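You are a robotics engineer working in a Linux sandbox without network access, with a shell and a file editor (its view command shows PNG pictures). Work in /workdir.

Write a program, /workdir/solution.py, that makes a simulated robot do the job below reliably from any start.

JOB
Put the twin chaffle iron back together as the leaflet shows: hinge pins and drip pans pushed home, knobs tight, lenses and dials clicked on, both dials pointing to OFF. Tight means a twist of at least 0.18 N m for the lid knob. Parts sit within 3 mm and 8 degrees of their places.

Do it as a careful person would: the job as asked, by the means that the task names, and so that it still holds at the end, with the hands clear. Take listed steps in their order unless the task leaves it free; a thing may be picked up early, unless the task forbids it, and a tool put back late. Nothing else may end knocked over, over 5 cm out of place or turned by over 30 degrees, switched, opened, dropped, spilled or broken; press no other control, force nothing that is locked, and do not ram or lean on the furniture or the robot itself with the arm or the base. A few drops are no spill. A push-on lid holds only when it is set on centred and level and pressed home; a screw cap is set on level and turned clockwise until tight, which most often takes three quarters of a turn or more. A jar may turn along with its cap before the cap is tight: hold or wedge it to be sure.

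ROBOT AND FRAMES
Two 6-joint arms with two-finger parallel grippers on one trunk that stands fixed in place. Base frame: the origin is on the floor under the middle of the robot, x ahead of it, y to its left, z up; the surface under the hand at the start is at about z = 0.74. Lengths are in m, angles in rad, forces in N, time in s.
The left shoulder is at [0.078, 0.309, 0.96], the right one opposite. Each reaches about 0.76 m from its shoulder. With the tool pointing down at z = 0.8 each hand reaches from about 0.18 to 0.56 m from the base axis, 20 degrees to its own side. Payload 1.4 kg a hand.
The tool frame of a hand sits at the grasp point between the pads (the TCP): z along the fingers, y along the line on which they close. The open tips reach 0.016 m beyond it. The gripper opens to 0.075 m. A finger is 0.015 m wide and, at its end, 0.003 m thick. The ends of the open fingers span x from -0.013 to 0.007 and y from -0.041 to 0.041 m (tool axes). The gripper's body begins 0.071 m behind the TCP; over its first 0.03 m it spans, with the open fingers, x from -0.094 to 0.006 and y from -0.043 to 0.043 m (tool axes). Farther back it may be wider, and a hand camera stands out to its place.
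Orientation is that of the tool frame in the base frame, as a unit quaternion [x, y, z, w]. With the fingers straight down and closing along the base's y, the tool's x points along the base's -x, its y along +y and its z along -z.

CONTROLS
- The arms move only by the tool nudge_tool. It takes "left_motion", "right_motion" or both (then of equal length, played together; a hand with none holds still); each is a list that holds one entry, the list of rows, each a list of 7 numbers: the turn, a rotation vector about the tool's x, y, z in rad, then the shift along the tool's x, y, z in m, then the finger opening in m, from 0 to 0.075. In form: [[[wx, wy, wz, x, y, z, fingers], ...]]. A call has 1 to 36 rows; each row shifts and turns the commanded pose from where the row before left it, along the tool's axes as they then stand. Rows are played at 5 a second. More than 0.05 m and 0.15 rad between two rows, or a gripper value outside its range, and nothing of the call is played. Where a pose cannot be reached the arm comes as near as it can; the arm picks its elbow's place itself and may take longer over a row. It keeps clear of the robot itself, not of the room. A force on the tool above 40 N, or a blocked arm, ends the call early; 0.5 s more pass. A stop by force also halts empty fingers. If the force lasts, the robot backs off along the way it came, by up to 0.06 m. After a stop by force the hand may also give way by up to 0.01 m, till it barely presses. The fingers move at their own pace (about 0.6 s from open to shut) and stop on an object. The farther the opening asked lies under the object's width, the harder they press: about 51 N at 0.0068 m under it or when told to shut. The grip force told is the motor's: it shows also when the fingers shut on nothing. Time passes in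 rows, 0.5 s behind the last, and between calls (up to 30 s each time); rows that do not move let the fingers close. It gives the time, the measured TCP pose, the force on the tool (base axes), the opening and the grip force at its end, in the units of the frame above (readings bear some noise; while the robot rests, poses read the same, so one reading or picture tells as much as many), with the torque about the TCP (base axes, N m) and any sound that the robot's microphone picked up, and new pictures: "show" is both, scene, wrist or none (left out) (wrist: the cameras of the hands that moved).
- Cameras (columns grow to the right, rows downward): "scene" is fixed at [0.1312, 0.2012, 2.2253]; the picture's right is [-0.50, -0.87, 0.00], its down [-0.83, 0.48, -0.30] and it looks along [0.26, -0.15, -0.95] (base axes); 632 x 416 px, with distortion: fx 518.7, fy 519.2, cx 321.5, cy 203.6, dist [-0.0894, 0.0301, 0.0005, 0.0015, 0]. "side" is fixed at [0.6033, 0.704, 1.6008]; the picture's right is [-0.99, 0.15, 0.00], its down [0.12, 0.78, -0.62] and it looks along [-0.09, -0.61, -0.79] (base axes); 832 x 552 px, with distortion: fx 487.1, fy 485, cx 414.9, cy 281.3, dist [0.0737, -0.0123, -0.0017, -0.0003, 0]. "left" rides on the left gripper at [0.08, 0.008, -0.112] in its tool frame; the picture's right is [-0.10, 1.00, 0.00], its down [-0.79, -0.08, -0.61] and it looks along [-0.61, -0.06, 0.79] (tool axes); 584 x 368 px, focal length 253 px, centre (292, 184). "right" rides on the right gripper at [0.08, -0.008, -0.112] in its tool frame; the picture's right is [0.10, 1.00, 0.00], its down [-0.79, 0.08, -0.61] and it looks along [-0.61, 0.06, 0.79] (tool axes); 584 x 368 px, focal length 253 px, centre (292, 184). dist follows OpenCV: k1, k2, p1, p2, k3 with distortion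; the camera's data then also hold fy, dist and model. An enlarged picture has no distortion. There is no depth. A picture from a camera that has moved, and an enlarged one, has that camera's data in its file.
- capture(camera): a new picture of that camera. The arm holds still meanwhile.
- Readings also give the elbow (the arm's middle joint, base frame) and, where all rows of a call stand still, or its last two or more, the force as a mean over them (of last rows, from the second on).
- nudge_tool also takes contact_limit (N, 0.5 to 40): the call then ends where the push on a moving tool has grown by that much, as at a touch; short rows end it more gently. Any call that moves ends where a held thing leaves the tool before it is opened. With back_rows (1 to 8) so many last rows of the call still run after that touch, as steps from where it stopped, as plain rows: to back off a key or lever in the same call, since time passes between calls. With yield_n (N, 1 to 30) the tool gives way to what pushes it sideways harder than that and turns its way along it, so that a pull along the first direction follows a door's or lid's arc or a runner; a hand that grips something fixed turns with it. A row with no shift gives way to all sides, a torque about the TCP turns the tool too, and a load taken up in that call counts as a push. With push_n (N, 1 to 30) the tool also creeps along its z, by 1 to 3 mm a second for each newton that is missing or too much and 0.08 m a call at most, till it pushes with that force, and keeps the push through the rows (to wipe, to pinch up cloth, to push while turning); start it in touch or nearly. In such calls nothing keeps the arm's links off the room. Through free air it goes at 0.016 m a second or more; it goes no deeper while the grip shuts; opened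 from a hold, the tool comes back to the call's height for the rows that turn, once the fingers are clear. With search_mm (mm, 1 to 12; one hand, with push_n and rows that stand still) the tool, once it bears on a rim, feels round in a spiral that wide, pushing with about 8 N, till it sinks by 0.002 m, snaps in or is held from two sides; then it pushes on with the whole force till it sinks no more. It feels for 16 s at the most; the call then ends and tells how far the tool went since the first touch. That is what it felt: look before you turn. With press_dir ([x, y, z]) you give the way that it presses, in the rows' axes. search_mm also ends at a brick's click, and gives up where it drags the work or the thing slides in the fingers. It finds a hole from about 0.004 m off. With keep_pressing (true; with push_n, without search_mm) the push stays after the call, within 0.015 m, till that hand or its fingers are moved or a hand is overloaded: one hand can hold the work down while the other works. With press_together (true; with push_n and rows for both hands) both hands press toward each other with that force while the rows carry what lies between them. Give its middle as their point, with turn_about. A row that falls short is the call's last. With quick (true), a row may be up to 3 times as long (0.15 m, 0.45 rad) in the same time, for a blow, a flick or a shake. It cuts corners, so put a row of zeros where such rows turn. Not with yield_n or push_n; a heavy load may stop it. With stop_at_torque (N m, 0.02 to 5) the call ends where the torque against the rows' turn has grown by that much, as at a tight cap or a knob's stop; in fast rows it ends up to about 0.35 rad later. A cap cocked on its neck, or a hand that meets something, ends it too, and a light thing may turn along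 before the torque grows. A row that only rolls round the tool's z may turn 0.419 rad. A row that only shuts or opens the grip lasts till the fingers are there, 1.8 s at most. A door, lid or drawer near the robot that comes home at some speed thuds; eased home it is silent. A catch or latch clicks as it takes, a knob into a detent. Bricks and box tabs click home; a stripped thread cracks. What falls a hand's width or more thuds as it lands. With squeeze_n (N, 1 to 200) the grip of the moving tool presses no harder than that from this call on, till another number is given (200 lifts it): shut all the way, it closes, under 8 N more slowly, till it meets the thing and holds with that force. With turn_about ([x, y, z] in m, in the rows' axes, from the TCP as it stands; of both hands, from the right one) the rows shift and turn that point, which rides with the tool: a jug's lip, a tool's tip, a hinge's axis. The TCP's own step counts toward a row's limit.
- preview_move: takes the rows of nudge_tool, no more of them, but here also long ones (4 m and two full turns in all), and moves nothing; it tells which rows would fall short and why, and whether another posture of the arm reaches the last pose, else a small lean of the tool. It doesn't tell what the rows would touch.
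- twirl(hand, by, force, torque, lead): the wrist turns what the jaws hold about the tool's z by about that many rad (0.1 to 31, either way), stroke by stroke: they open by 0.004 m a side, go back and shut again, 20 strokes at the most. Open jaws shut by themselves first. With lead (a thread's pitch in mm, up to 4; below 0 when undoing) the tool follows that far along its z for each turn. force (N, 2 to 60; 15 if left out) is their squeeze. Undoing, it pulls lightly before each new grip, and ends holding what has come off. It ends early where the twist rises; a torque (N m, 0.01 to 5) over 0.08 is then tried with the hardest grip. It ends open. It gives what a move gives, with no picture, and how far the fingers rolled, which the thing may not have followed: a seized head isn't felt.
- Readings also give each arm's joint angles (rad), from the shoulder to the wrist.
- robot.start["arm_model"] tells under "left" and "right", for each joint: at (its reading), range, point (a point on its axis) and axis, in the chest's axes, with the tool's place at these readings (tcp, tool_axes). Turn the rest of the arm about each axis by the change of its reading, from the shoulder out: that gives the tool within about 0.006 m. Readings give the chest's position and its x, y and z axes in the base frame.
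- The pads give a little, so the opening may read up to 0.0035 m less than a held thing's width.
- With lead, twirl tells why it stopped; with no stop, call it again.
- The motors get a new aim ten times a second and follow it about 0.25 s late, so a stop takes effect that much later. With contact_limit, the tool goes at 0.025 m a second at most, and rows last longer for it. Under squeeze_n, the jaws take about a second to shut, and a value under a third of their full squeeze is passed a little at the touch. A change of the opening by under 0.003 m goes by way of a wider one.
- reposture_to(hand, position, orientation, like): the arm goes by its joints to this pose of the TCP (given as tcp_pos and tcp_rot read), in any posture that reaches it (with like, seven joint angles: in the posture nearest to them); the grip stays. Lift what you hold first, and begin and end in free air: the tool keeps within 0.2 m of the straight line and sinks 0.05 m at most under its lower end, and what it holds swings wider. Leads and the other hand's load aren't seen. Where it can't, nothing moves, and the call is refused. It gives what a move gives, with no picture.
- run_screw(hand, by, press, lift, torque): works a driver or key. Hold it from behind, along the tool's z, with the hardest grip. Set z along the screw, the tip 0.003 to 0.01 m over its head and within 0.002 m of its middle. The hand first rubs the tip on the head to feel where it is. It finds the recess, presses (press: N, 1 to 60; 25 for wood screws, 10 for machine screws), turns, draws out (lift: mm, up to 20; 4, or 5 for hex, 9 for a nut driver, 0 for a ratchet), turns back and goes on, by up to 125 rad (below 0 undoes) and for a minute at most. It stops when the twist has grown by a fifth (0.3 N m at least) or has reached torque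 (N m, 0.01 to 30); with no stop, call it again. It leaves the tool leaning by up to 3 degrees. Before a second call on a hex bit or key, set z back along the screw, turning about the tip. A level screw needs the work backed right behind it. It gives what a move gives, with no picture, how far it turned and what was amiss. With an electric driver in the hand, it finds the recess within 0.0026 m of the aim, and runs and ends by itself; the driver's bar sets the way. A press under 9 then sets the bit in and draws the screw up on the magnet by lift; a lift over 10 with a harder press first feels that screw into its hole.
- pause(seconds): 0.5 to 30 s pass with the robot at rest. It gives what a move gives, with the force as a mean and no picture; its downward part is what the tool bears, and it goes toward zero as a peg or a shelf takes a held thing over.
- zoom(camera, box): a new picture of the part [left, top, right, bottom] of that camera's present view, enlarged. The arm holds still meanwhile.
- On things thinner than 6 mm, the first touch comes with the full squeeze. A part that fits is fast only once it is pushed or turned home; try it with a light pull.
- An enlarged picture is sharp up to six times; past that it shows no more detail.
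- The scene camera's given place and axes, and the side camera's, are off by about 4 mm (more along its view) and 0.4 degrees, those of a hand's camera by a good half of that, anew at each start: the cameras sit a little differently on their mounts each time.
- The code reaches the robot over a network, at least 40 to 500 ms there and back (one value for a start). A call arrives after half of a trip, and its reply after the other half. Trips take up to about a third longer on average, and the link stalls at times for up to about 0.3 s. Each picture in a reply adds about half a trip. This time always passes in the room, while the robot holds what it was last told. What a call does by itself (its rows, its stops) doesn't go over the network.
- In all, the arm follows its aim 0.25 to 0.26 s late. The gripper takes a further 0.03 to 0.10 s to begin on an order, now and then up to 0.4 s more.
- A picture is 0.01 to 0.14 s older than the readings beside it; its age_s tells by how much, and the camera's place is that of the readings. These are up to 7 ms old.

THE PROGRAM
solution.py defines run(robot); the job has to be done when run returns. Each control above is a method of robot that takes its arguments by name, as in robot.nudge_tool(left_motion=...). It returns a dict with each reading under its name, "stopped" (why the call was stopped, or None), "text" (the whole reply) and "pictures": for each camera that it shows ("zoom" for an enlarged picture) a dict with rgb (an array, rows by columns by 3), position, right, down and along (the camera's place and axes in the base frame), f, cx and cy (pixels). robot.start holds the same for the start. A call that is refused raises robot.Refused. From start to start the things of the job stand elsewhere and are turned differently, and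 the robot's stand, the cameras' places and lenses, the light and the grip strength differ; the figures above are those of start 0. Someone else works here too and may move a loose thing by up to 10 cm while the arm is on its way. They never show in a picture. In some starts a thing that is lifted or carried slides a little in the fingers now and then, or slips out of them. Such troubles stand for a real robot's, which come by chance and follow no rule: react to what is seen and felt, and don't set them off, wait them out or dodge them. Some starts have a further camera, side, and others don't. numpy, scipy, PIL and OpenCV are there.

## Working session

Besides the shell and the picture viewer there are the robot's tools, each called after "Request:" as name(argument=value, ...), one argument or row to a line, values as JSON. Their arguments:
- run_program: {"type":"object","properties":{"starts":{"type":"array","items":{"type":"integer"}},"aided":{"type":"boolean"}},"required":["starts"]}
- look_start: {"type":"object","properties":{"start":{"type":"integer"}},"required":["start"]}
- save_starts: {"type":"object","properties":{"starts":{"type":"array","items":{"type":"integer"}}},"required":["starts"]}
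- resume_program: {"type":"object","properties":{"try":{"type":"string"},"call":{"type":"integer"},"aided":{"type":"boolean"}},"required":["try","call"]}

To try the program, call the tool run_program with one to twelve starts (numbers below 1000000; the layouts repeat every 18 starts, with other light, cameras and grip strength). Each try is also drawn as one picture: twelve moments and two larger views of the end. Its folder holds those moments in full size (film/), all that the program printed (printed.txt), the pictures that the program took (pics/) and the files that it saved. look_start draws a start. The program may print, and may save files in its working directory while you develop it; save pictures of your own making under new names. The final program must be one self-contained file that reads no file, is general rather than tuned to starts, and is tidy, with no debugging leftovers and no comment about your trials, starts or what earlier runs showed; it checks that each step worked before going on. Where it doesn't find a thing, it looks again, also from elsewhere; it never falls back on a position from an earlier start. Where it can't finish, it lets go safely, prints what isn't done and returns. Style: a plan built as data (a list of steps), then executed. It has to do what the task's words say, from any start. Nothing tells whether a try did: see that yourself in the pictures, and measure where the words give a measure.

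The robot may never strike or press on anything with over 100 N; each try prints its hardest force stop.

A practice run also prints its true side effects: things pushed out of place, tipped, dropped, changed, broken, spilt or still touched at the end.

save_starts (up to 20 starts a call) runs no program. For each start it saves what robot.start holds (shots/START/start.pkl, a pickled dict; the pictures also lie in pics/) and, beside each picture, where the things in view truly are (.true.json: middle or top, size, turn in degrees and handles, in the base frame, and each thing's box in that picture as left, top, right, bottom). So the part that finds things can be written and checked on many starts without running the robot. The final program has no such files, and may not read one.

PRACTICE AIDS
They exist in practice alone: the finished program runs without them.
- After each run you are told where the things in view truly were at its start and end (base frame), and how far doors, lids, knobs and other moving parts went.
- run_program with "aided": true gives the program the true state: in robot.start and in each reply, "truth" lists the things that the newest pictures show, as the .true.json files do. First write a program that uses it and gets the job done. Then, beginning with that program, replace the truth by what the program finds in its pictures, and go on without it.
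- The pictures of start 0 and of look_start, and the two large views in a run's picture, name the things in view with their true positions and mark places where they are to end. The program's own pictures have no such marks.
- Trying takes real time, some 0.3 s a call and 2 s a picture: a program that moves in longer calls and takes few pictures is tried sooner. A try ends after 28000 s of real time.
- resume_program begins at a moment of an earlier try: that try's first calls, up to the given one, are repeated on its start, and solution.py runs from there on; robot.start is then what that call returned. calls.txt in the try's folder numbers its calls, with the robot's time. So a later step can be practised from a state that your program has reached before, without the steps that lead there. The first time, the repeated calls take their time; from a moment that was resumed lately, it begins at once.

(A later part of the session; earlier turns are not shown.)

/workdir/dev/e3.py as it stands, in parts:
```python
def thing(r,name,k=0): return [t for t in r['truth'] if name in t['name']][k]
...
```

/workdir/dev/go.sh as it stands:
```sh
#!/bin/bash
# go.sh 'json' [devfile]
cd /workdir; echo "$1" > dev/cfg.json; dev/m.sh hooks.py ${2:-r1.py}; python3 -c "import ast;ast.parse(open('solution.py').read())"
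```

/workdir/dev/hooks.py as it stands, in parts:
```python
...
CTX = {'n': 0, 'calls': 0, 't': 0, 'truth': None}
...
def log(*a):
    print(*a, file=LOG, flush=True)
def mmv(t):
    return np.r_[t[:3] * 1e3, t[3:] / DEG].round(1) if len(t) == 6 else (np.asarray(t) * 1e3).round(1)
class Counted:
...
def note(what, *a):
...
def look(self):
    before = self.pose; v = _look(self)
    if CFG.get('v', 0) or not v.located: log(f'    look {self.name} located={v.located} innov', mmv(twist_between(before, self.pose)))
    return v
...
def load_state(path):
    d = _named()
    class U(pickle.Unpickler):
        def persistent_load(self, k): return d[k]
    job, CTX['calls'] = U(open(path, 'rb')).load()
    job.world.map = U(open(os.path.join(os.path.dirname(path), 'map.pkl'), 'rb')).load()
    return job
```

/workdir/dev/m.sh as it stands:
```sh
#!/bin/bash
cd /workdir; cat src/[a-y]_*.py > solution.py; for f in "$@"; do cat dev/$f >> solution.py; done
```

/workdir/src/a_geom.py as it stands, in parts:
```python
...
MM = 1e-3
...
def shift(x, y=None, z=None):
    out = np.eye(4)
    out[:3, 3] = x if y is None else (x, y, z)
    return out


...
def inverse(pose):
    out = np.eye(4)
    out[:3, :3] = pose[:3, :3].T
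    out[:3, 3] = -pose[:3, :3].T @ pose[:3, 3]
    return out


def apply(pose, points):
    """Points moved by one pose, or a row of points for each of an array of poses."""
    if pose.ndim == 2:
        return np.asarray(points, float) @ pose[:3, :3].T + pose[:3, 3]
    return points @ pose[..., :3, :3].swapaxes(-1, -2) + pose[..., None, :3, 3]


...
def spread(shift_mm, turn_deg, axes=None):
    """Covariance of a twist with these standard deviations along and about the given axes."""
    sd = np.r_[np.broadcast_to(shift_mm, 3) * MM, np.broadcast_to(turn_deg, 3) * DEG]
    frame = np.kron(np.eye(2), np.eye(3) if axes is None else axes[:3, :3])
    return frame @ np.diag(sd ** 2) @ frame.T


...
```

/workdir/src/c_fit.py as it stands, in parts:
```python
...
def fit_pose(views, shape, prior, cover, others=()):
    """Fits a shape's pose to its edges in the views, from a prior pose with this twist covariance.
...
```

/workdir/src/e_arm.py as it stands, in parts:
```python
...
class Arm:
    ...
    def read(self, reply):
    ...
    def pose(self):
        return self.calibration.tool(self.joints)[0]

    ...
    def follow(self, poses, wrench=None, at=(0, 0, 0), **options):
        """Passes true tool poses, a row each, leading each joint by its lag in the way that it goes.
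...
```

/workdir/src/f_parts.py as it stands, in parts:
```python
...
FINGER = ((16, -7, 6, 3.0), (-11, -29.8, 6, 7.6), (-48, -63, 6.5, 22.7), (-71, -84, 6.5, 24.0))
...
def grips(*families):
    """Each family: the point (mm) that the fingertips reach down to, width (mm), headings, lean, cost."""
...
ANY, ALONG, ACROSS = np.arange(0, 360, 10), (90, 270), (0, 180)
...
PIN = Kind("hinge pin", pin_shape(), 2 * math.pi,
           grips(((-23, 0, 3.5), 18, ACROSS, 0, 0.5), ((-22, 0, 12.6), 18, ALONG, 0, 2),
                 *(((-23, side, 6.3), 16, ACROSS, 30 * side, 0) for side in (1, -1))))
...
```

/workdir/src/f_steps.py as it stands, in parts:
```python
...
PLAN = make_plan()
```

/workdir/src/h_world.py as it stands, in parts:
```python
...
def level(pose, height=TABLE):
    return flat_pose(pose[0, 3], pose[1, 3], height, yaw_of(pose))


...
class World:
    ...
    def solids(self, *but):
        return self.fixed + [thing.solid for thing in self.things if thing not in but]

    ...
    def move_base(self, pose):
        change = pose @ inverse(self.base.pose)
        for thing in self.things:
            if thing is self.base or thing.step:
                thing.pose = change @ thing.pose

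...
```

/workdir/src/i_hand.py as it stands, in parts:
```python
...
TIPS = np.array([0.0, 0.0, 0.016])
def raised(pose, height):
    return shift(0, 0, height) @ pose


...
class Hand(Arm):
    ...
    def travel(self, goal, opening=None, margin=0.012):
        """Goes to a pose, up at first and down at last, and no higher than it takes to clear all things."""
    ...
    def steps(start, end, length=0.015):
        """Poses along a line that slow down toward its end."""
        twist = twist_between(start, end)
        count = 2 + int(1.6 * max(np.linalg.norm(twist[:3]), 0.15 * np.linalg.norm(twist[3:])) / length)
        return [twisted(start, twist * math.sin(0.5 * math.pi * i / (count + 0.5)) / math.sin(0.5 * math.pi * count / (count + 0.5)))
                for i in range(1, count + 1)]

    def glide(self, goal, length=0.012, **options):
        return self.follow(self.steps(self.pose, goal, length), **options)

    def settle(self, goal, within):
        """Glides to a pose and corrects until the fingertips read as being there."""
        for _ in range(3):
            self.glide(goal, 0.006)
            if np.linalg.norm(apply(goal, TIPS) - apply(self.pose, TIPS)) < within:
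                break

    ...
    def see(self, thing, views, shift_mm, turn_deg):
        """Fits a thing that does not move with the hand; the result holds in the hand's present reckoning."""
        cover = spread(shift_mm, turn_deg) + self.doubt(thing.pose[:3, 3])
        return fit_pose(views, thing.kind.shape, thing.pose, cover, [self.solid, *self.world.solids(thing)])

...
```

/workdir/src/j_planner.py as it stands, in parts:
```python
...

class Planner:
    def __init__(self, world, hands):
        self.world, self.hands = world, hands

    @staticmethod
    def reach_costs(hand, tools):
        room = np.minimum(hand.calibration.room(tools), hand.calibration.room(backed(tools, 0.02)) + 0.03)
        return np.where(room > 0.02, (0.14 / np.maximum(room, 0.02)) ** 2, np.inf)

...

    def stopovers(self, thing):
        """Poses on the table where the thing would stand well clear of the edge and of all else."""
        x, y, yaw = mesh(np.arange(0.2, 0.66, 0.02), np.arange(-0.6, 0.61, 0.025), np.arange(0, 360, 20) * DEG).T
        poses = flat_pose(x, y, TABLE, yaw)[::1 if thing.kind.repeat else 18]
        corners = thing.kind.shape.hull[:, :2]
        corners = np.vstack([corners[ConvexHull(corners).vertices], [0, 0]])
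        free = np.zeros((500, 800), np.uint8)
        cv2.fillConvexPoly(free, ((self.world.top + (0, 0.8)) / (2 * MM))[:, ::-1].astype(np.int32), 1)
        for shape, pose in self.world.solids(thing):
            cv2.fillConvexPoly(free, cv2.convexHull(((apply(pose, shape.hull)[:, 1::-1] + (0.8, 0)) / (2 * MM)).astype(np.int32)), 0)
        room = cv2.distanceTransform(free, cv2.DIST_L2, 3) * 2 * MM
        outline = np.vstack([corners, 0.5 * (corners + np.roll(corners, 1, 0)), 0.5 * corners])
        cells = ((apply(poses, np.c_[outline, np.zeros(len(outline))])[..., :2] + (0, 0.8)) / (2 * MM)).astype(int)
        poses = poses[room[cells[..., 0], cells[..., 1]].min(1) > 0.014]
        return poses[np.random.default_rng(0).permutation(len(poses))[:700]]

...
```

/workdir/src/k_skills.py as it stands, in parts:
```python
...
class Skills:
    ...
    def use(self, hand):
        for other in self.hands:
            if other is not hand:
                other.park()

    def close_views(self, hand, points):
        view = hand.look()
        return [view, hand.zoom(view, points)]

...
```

View /tmp/a.png

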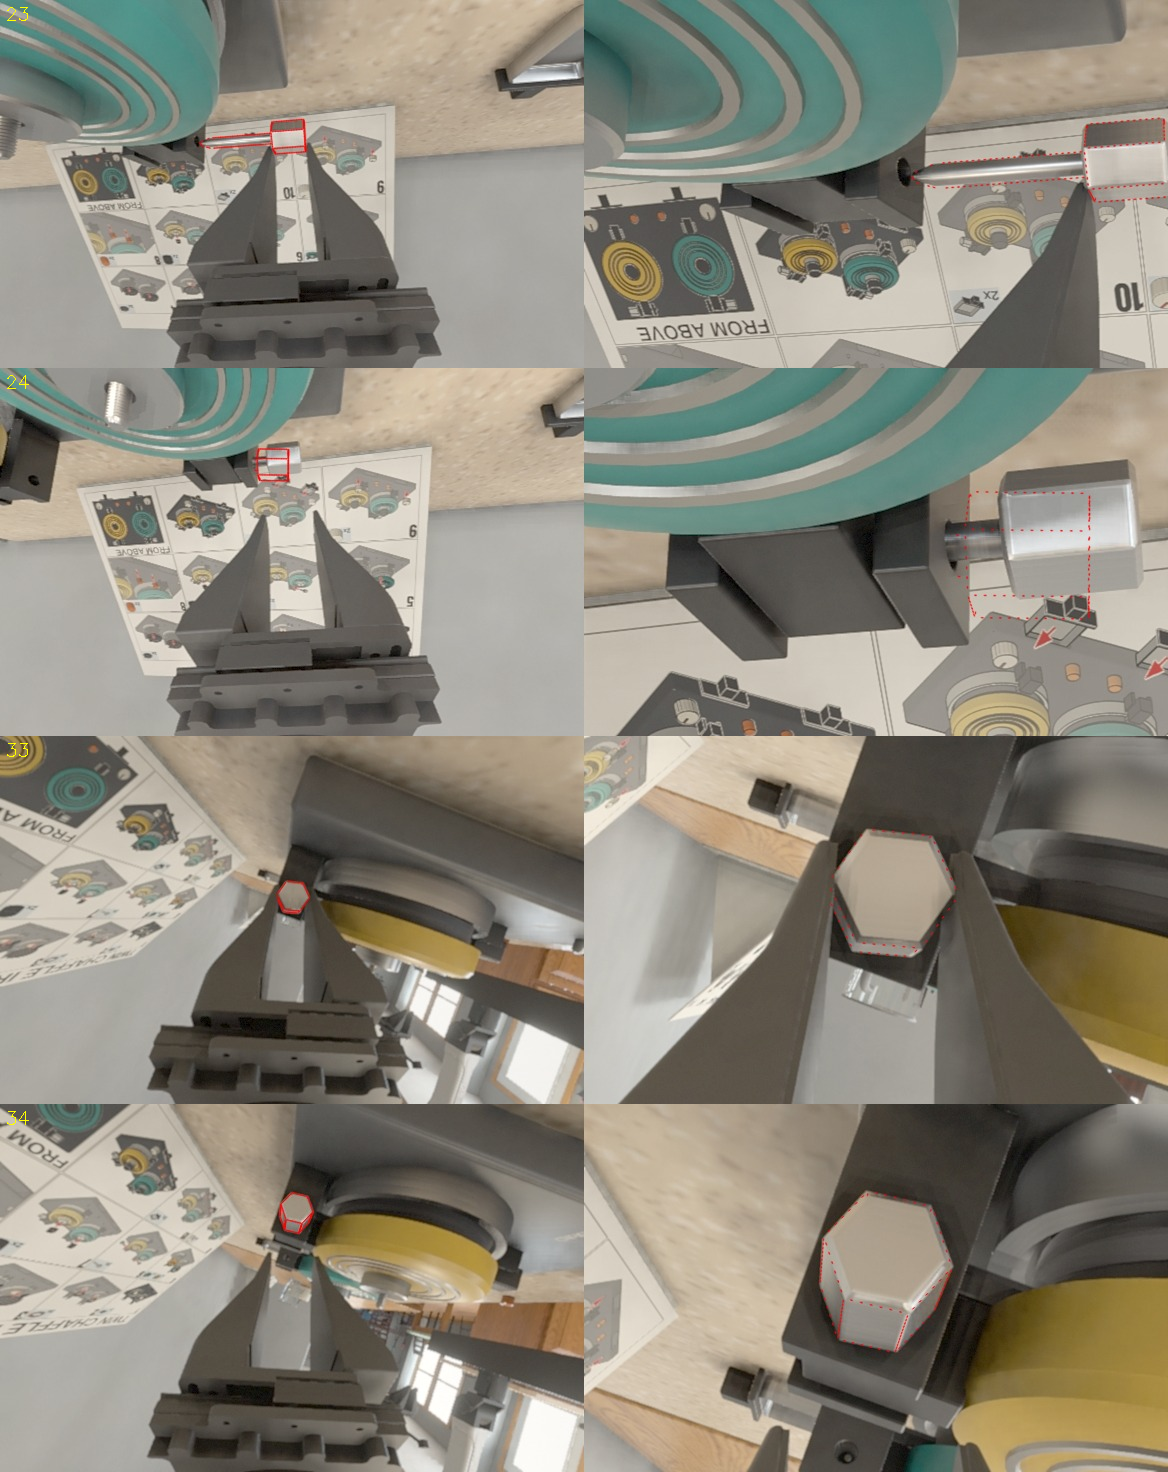

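```bash
cd /workdir; python3 - <<'EOF'
p='src/j_planner.py'; s=open(p).read()
s=s.replace('''class Planner:''','''def touches(point, way, depth):
    """Poses at which the shut fingertips, reaching this deep below a point, touch it when they come along the way.

    A pose costs more the higher up on the fingers the touch is.
    """
    family = grips((point / MM - (0, 0, depth / MM), 0, ANY, 0, 0))
    z, least, most, thick = np.array(FINGER)[::-1].T
    cuts = np.linspace(16, -30, 24)
    outline = np.vstack([np.c_[np.interp(cuts, z, x), side * np.interp(cuts, z, y), cuts]
                         for x, y in ((least, 0 * thick + 3), (most, thick)) for side in (1, -1)]) * MM
    points = apply(family.poses, outline) - point
    ahead = np.where(points[..., 2] < depth, points @ way, -1)
    family.poses[:, :3, 3] -= np.outer(ahead.max(1), way)
    family.costs += (ahead.max(1) - np.where(points[..., 2] < 0, ahead, -1).max(1)) / (2 * MM)
    return family


class Planner:''')
s=s.replace('''    def stopovers(self''','''    def best_push(self, thing, point, way, distance, depth):
        """The hand and its first pose for pushing a thing at this point by this distance along the way, with the cost."""
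        family, best = touches(point, way, depth), []
        for hand in self.hands:
            costs = family.costs
            for along in (-8 * MM, distance / 2, distance + 3 * MM):
                costs = self.costs(hand, shift(along * way) @ family.poses, family.widths, self.world.solids(thing), costs)
            best.append((costs.min(), hand, family.poses[costs.argmin()]))
        return min(best, key=lambda choice: choice[0])

    def stopovers(self''')
open(p,'w').write(s)
EOF
cat > dev/e11.py <<'EOF'
def run(robot):
    CTX['robot'] = robot = Counted(robot)
    job = CTX['job'] = load_state('/workdir/runs/022_start2/s10.pkl'); W = job.world
    for k, short in ((8, 9), (9, 2)):
        step = PLAN[k]; thing = [t for t in W.things if t.step is step][0]
        way = W.base.pose[:3, :3] @ step.way
        thing.pose = shift(-way * short * MM) @ thing.pose
        cost, hand, tool = job.planner.best_push(thing, apply(thing.pose, (-0.031, 0, 0.008)), way, short * MM, 5 * MM)
        log('push', hand.name, cost, tool[:3, 2].round(2).tolist())
        job.use(hand)
        hand.travel(raised(shift(-8 * MM * way) @ tool, 0.03), 0); hand.look()
        hand.settle(shift(-8 * MM * way) @ tool, 2 * MM)
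        home = shift(way * short * MM) @ tool
        def watch(what):
            views = job.close_views(hand, apply(thing.pose, 1.6 * PIN.shape.hull))
            base = hand.see(W.base, views, (2, 2, 0.1), (0.05, 0.05, 0.7)); W.move_base(level(base.pose))
            fit = fit_pose(views, PIN.shape, base.pose @ step.seat @ shift(-0.003, 0, 0), spread((4, 0.3, 0.3), (5, 0.5, 0.5), thing.pose), [hand.solid, *W.solids(thing)])
            note('seated', thing, views, fit, None)
            T = CTX['truth'] or []
            log(what, 'pin in base', mmv((inverse(base.pose) @ fit.pose)[:3, 3]), 'base', mmv(base.pose[:3, 3]), [t['centre'] for t in T if 'pin' in t['name'] or 'base' in t['name']])
        watch('before')
        hand.follow(hand.steps(hand.pose, shift(2 * MM * way) @ home, 0.004), np.zeros(6))
        for f in (0, 3, 6, 10, 14, 18):
            hand.follow([home] * 3, np.r_[f * way, 0, 0, 0], TIPS)
            log(f, mmv((hand.pose[:3, 3] - home[:3, 3]) @ W.base.pose[:3, :3]), hand.reply[hand.name + '_wrist_force'])
            watch('at')
        log([t for t in CTX['truth'] if 'pin' in t['name']])
        hand.follow(hand.steps(home, shift(-8 * MM * way) @ home, 0.006), np.zeros(6))
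        hand.glide(raised(hand.pose, 0.03)); watch('after')
EOF
dev/go.sh '{"v":0,"pics":1,"fits":0}' e11.py
```

```text
(no output)
```

Request:
resume_program(
  try="022_start2",
  call=402,
  aided=true,
)

```text
start 2: the program crashed; ended at 856 s after 28 calls; force stops 0; side effects: ti pin0 is still touched; picture: runs/023_start2/film.png
truly, at the start (base frame, m): twin chaffle iron base middle [0.523, -0.08, 0.781], turned -93.0 degrees; heating ring middle [0.325, 0.137, 0.744], turned -99.0 degrees; lower waffle plate middle [0.471, 0.153, 0.748], turned 90.0 degrees; upper waffle plate middle [0.342, 0.35, 0.764], turned 143.0 degrees; teal iron lid middle [0.553, 0.355, 0.755], turned 2.0 degrees; hinge pin middle [0.666, 0.127, 0.748], turned -64.0 degrees; drip pan middle [0.678, 0.261, 0.75], turned 86.0 degrees; heating ring middle [0.327, -0.02, 0.744], turned -119.0 degrees; lower waffle plate middle [0.476, -0.321, 0.748], turned -98.0 degrees; upper waffle plate middle [0.404, -0.529, 0.764], turned -56.0 degrees; yellow iron lid middle [0.588, -0.558, 0.755], turned 160.0 degrees; hinge pin middle [0.708, -0.415, 0.748], turned 25.0 degrees; drip pan middle [0.64, -0.312, 0.75], turned -132.0 degrees; lid knob middle [0.361, 0.221, 0.75], turned 129.0 degrees; heat dial middle [0.318, -0.281, 0.749], turned 168.0 degrees; lamp lens middle [0.28, 0.052, 0.747], turned 126.0 degrees
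truly, at the end (base frame, m): twin chaffle iron base middle [0.523, -0.081, 0.781], turned -93.0 degrees; lower waffle plate middle [0.515, -0.154, 0.792], turned -93.0 degrees; upper waffle plate middle [0.544, -0.155, 0.82], turned -93.0 degrees; teal iron lid middle [0.554, -0.01, 0.817], turned -93.0 degrees; hinge pin middle [0.618, -0.004, 0.811], turned -93.0 degrees; drip pan middle [0.678, 0.261, 0.75], turned 86.0 degrees; lower waffle plate middle [0.522, -0.007, 0.792], turned -93.0 degrees; upper waffle plate middle [0.55, -0.009, 0.82], turned -93.0 degrees; yellow iron lid middle [0.547, -0.155, 0.823], turned -95.0 degrees; hinge pin middle [0.608, -0.168, 0.811], turned 86.0 degrees; drip pan middle [0.64, -0.312, 0.75], turned -132.0 degrees; lid knob middle [0.361, 0.221, 0.75], turned 129.0 degrees; heat dial middle [0.318, -0.281, 0.749], turned 168.0 degrees; lamp lens middle [0.28, 0.052, 0.747], turned 126.0 degrees; lid knob middle [0.328, -0.114, 0.75], turned -60.0 degrees; heat dial middle [0.316, -0.173, 0.749], turned 3.0 degrees
Traceback (most recent call last):
  File "solution.py", line 1994, in run
    hand.follow([home] * 3, np.r_[f * way, 0, 0, 0], TIPS)
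    ~~~~~~~~~~~^^^^^^^^^^^^^^^^^^^^^^^^^^^^^^^^^^^^^^^^^^^
  File "solution.py", line 1944, in follow
    return _follow(self, poses, wrench, *a, **k)
  File "solution.py", line 864, in follow
    sounds = self.play(aims + aims[-1:], **options)
  File "solution.py", line 832, in play
    raise Setback(f"the {self.name} arm was stopped: {self.reply['stopped'] or 'out of reach'}")
<run_path>.Setback: the left arm was stopped: stopped in row 7 (left hand): the arm was blocked (hand on something outside); the commanded pose is now the measured one
```

```bash
cd /workdir/runs/023_start2; grep -v seated log.txt | cut -c1-420
```

```text
push left 1.0229191354076792 [0.7, -0.12, -0.71]
before pin in base [-90.1  90.   63.2] base [518.6 -79.4 740.1] [[0.523, -0.08, 0.781], [0.618, 0.004, 0.811], [0.608, -0.167, 0.811]]
0 [-3.4  0.9  2.5] [2.3, -0.1, 0.9]
at pin in base [-87.1  89.8  63.2] base [519.5 -79.5 739.6] [[0.523, -0.08, 0.781], [0.618, 0.002, 0.811], [0.608, -0.167, 0.811]]
3 [-1.2  0.5  2.1] [0.3, 2.7, 3.3]
at pin in base [-86.7  89.8  63.3] base [518.8 -80.1 739.7] [[0.523, -0.08, 0.781], [0.618, 0.001, 0.811], [0.608, -0.167, 0.811]]
6 [3.7 0.2 2.9] [-1.0, 5.4, 3.4]
at pin in base [-82.4  89.8  63.4] base [518.8 -80.5 739.8] [[0.523, -0.08, 0.781], [0.618, -0.003, 0.811], [0.608, -0.167, 0.811]]
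10 [5.4 0.1 3.8] [-1.3, 10.0, 2.7]
at pin in base [-82.3  89.8  63.4] base [518.6 -81.2 740.2] [[0.523, -0.08, 0.781], [0.618, -0.003, 0.811], [0.608, -0.167, 0.811]]
14 [ 6.9 -0.8  3.6] [-2.5, 14.7, 2.5]
at pin in base [-82.3  89.8  63.5] base [518.  -81.6 740.1] [[0.523, -0.08, 0.781], [0.618, -0.003, 0.811], [0.608, -0.167, 0.811]]
   TEXT stops so far: 1
   TEXT stopped in row 7 (left hand): the arm was blocked (hand on something outside); the commanded pose is now the measured one
    press l t=856 n=3 err [-2.6 -0.2  1.2  1.6 -0.2  0.2] lag [0. 0. 0. 0. 0. 0.] F [-2.  3. -0.] w=0.2 stopped in row 7 (left hand): the arm was blocked (hand on something outside); the commanded pose is now the measured one
```

```bash
cd /workdir; wc -l src/*.py dev/hooks.py dev/r1.py dev/e11.py; cat dev/go.sh; cat dev/hooks.py; cat dev/r1.py; cat dev/e11.py
```

```text
   213 src/a_geom.py
   134 src/b_shape_core.py
   199 src/c_fit.py
   107 src/d_map.py
   215 src/e_arm.py
   215 src/f_parts.py
    50 src/f_steps.py
    82 src/g_find.py
   147 src/h_world.py
   153 src/i_hand.py
   157 src/j_planner.py
   198 src/k_skills.py
    22 src/l_job.py
    78 dev/hooks.py
    11 dev/r1.py
    29 dev/e11.py
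  2010 total
#!/bin/bash
# go.sh 'json' [devfile]
cd /workdir; echo "$1" > dev/cfg.json; dev/m.sh hooks.py ${2:-r1.py}; python3 -c "import ast;ast.parse(open('solution.py').read())"


import pickle, time, os, sys, json
np.set_printoptions(precision=1, suppress=True, linewidth=200)
exec(open('/workdir/dev/tools.py').read())
LOG = open('log.txt', 'w')
CTX = {'n': 0, 'calls': 0, 't': 0, 'truth': None}
CFG = json.load(open('/workdir/dev/cfg.json'))
def log(*a):
    print(*a, file=LOG, flush=True)
def mmv(t):
    return np.r_[t[:3] * 1e3, t[3:] / DEG].round(1) if len(t) == 6 else (np.asarray(t) * 1e3).round(1)
class Counted:
    def __init__(self, robot):
        self._r = robot; self.start = robot.start; self.Refused = robot.Refused
    def __getattr__(self, name):
        f = getattr(self._r, name)
        def call(**k):
            CTX['calls'] += 1
            r = f(**k); CTX['t'] = r.get('time', CTX['t'])
            if r.get('truth'): CTX['truth'] = r['truth']
            for l in r['text'].split('\n'):
                if not l.startswith(('left', 'right', 'time', 'chest')) and name in ('nudge_tool', 'pause'): log('   TEXT', l[:200])
            return r
        return call
def note(what, *a):
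    if a and isinstance(a[0], Thing):
        thing, views, fit, shows = a; CTX['n'] += 1
        sd = np.sqrt(np.diag(fit.cover))
        (CFG.get('fits', 1) or fit.seen < 0.4 or what == 'seated') and log(f' {what} #{CTX["n"]} {thing.kind.name} seen={fit.seen:.2f} n={fit.count} shows={shows if shows is None else round(float(shows),2)} d', mmv(twist_between(thing.pose, fit.pose)), 'sd', mmv(sd)[:3])
        if CFG.get('pics'):
            os.makedirs('o', exist_ok=True); J = CTX['job']
            h = min(J.hands, key=lambda h: np.linalg.norm(h.pose[:3, 3] - views[0].pose[:3, 3]))
            others = [h.solid] + J.world.solids(thing)
            cv2.imwrite(f'o/{CTX["n"]:03d}.jpg', np.hstack([overlay(v, [(thing.kind.shape, fit.pose)], others=others) for v in views])[..., ::-1], [1, 92])
    elif what == 'move':
        st, m = a
        log(f'MOVE t={CTX["t"]:.0f} {st}', m and (m.hand.name, round(m.cost, 1), m.thing.pose[:2, 3].round(3).tolist(), 'grip', int(m.grip), 'tilt', round(math.degrees(math.acos(-m.thing.kind.grips.poses[m.grip][2, 2]))), m.stopover is not None and m.stopover[:2, 3].round(2).tolist()))
    elif what == 'text':
        if CFG.get('text'): log(a[0])
    else:
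        log(' ', what, *[mmv(x) if isinstance(x, np.ndarray) else x for x in a])
_look = Hand.look
def look(self):
    before = self.pose; v = _look(self)
    if CFG.get('v', 0) or not v.located: log(f'    look {self.name} located={v.located} innov', mmv(twist_between(before, self.pose)))
    return v
Hand.look = look
_follow = Arm.follow
def follow(self, poses, wrench=None, *a, **k):
    try:
        return _follow(self, poses, wrench, *a, **k)
    finally:
        r = self.reply
        if CFG.get('v', 0) or r['stopped']: log(f'    {"press" if wrench is not None else "follow"} {self.name[0]} t={r["time"]:.0f} n={len(poses)} err', mmv(twist_between(poses[-1], self.pose)), 'lag', ((self.aim - self.joints) * 1e3).round(0), 'F', np.array(r[self.name + '_wrist_force']).round(0), 'w=%.1f' % (self.width * 1e3), r['stopped'] or '')
Arm.follow = follow
def _named():
    d = {k: v for k, v in globals().items() if isinstance(v, Kind) or (isinstance(v, type) and v.__module__ == Kind.__module__)}
    d.update({f'step{i}': s for i, s in enumerate(PLAN)}); d['robot'] = CTX['robot']
    return d
def save_state(job, name):
    ids = {id(v): k for k, v in _named().items()}
    class P(pickle.Pickler):
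        def persistent_id(self, o): return ids.get(id(o))
    m = job.world.map; job.world.map = None
    if not os.path.exists('map.pkl'):
        with open('map.pkl', 'wb') as f: P(f).dump(m)
    for h in job.hands: h.reply = {k: v for k, v in h.reply.items() if k != 'pictures'}
    with open(f'{name}.pkl', 'wb') as f: P(f).dump((job, CTX['calls']))
    job.world.map = m
    log(f'STATE {name} call={CTX["calls"]} t={CTX["t"]:.0f} cpu={time.process_time():.0f}')
def load_state(path):
    d = _named()
    class U(pickle.Unpickler):
        def persistent_load(self, k): return d[k]
    job, CTX['calls'] = U(open(path, 'rb')).load()
    job.world.map = U(open(os.path.join(os.path.dirname(path), 'map.pkl'), 'rb')).load()
    return job
def run(robot):
    CTX['robot'] = robot = Counted(robot)
    if CFG.get('resume'):
        job = CTX['job'] = load_state('/workdir/runs/%s/s%d.pkl' % tuple(CFG['resume'])); first = CFG['resume'][1]
    else:
        job = CTX['job'] = Job(robot); job.prepare(); first = 0
    for i in CFG.get('steps') or range(first, CFG.get('last', 18)):
        save_state(job, f's{i}')
        job.execute(PLAN[i])
    save_state(job, f's{i+1}')
    for h in job.hands: h.park()
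def run(robot):
    CTX['robot'] = robot = Counted(robot)
    job = CTX['job'] = load_state('/workdir/runs/022_start2/s10.pkl'); W = job.world
    for k, short in ((8, 9), (9, 2)):
        step = PLAN[k]; thing = [t for t in W.things if t.step is step][0]
        way = W.base.pose[:3, :3] @ step.way
        thing.pose = shift(-way * short * MM) @ thing.pose
        cost, hand, tool = job.planner.best_push(thing, apply(thing.pose, (-0.031, 0, 0.008)), way, short * MM, 5 * MM)
        log('push', hand.name, cost, tool[:3, 2].round(2).tolist())
        job.use(hand)
        hand.travel(raised(shift(-8 * MM * way) @ tool, 0.03), 0); hand.look()
        hand.settle(shift(-8 * MM * way) @ tool, 2 * MM)
        home = shift(way * short * MM) @ tool
        def watch(what):
            views = job.close_views(hand, apply(thing.pose, 1.6 * PIN.shape.hull))
            base = hand.see(W.base, views, (2, 2, 0.1), (0.05, 0.05, 0.7)); W.move_base(level(base.pose))
            fit = fit_pose(views, PIN.shape, base.pose @ step.seat @ shift(-0.003, 0, 0), spread((4, 0.3, 0.3), (5, 0.5, 0.5), thing.pose), [hand.solid, *W.solids(thing)])
            note('seated', thing, views, fit, None)
            T = CTX['truth'] or []
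            log(what, 'pin in base', mmv((inverse(base.pose) @ fit.pose)[:3, 3]), 'base', mmv(base.pose[:3, 3]), [t['centre'] for t in T if 'pin' in t['name'] or 'base' in t['name']])
        watch('before')
        hand.follow(hand.steps(hand.pose, shift(2 * MM * way) @ home, 0.004), np.zeros(6))
        for f in (0, 3, 6, 10, 14, 18):
            hand.follow([home] * 3, np.r_[f * way, 0, 0, 0], TIPS)
            log(f, mmv((hand.pose[:3, 3] - home[:3, 3]) @ W.base.pose[:3, :3]), hand.reply[hand.name + '_wrist_force'])
            watch('at')
        log([t for t in CTX['truth'] if 'pin' in t['name']])
        hand.follow(hand.steps(home, shift(-8 * MM * way) @ home, 0.006), np.zeros(6))
        hand.glide(raised(hand.pose, 0.03)); watch('after')
```

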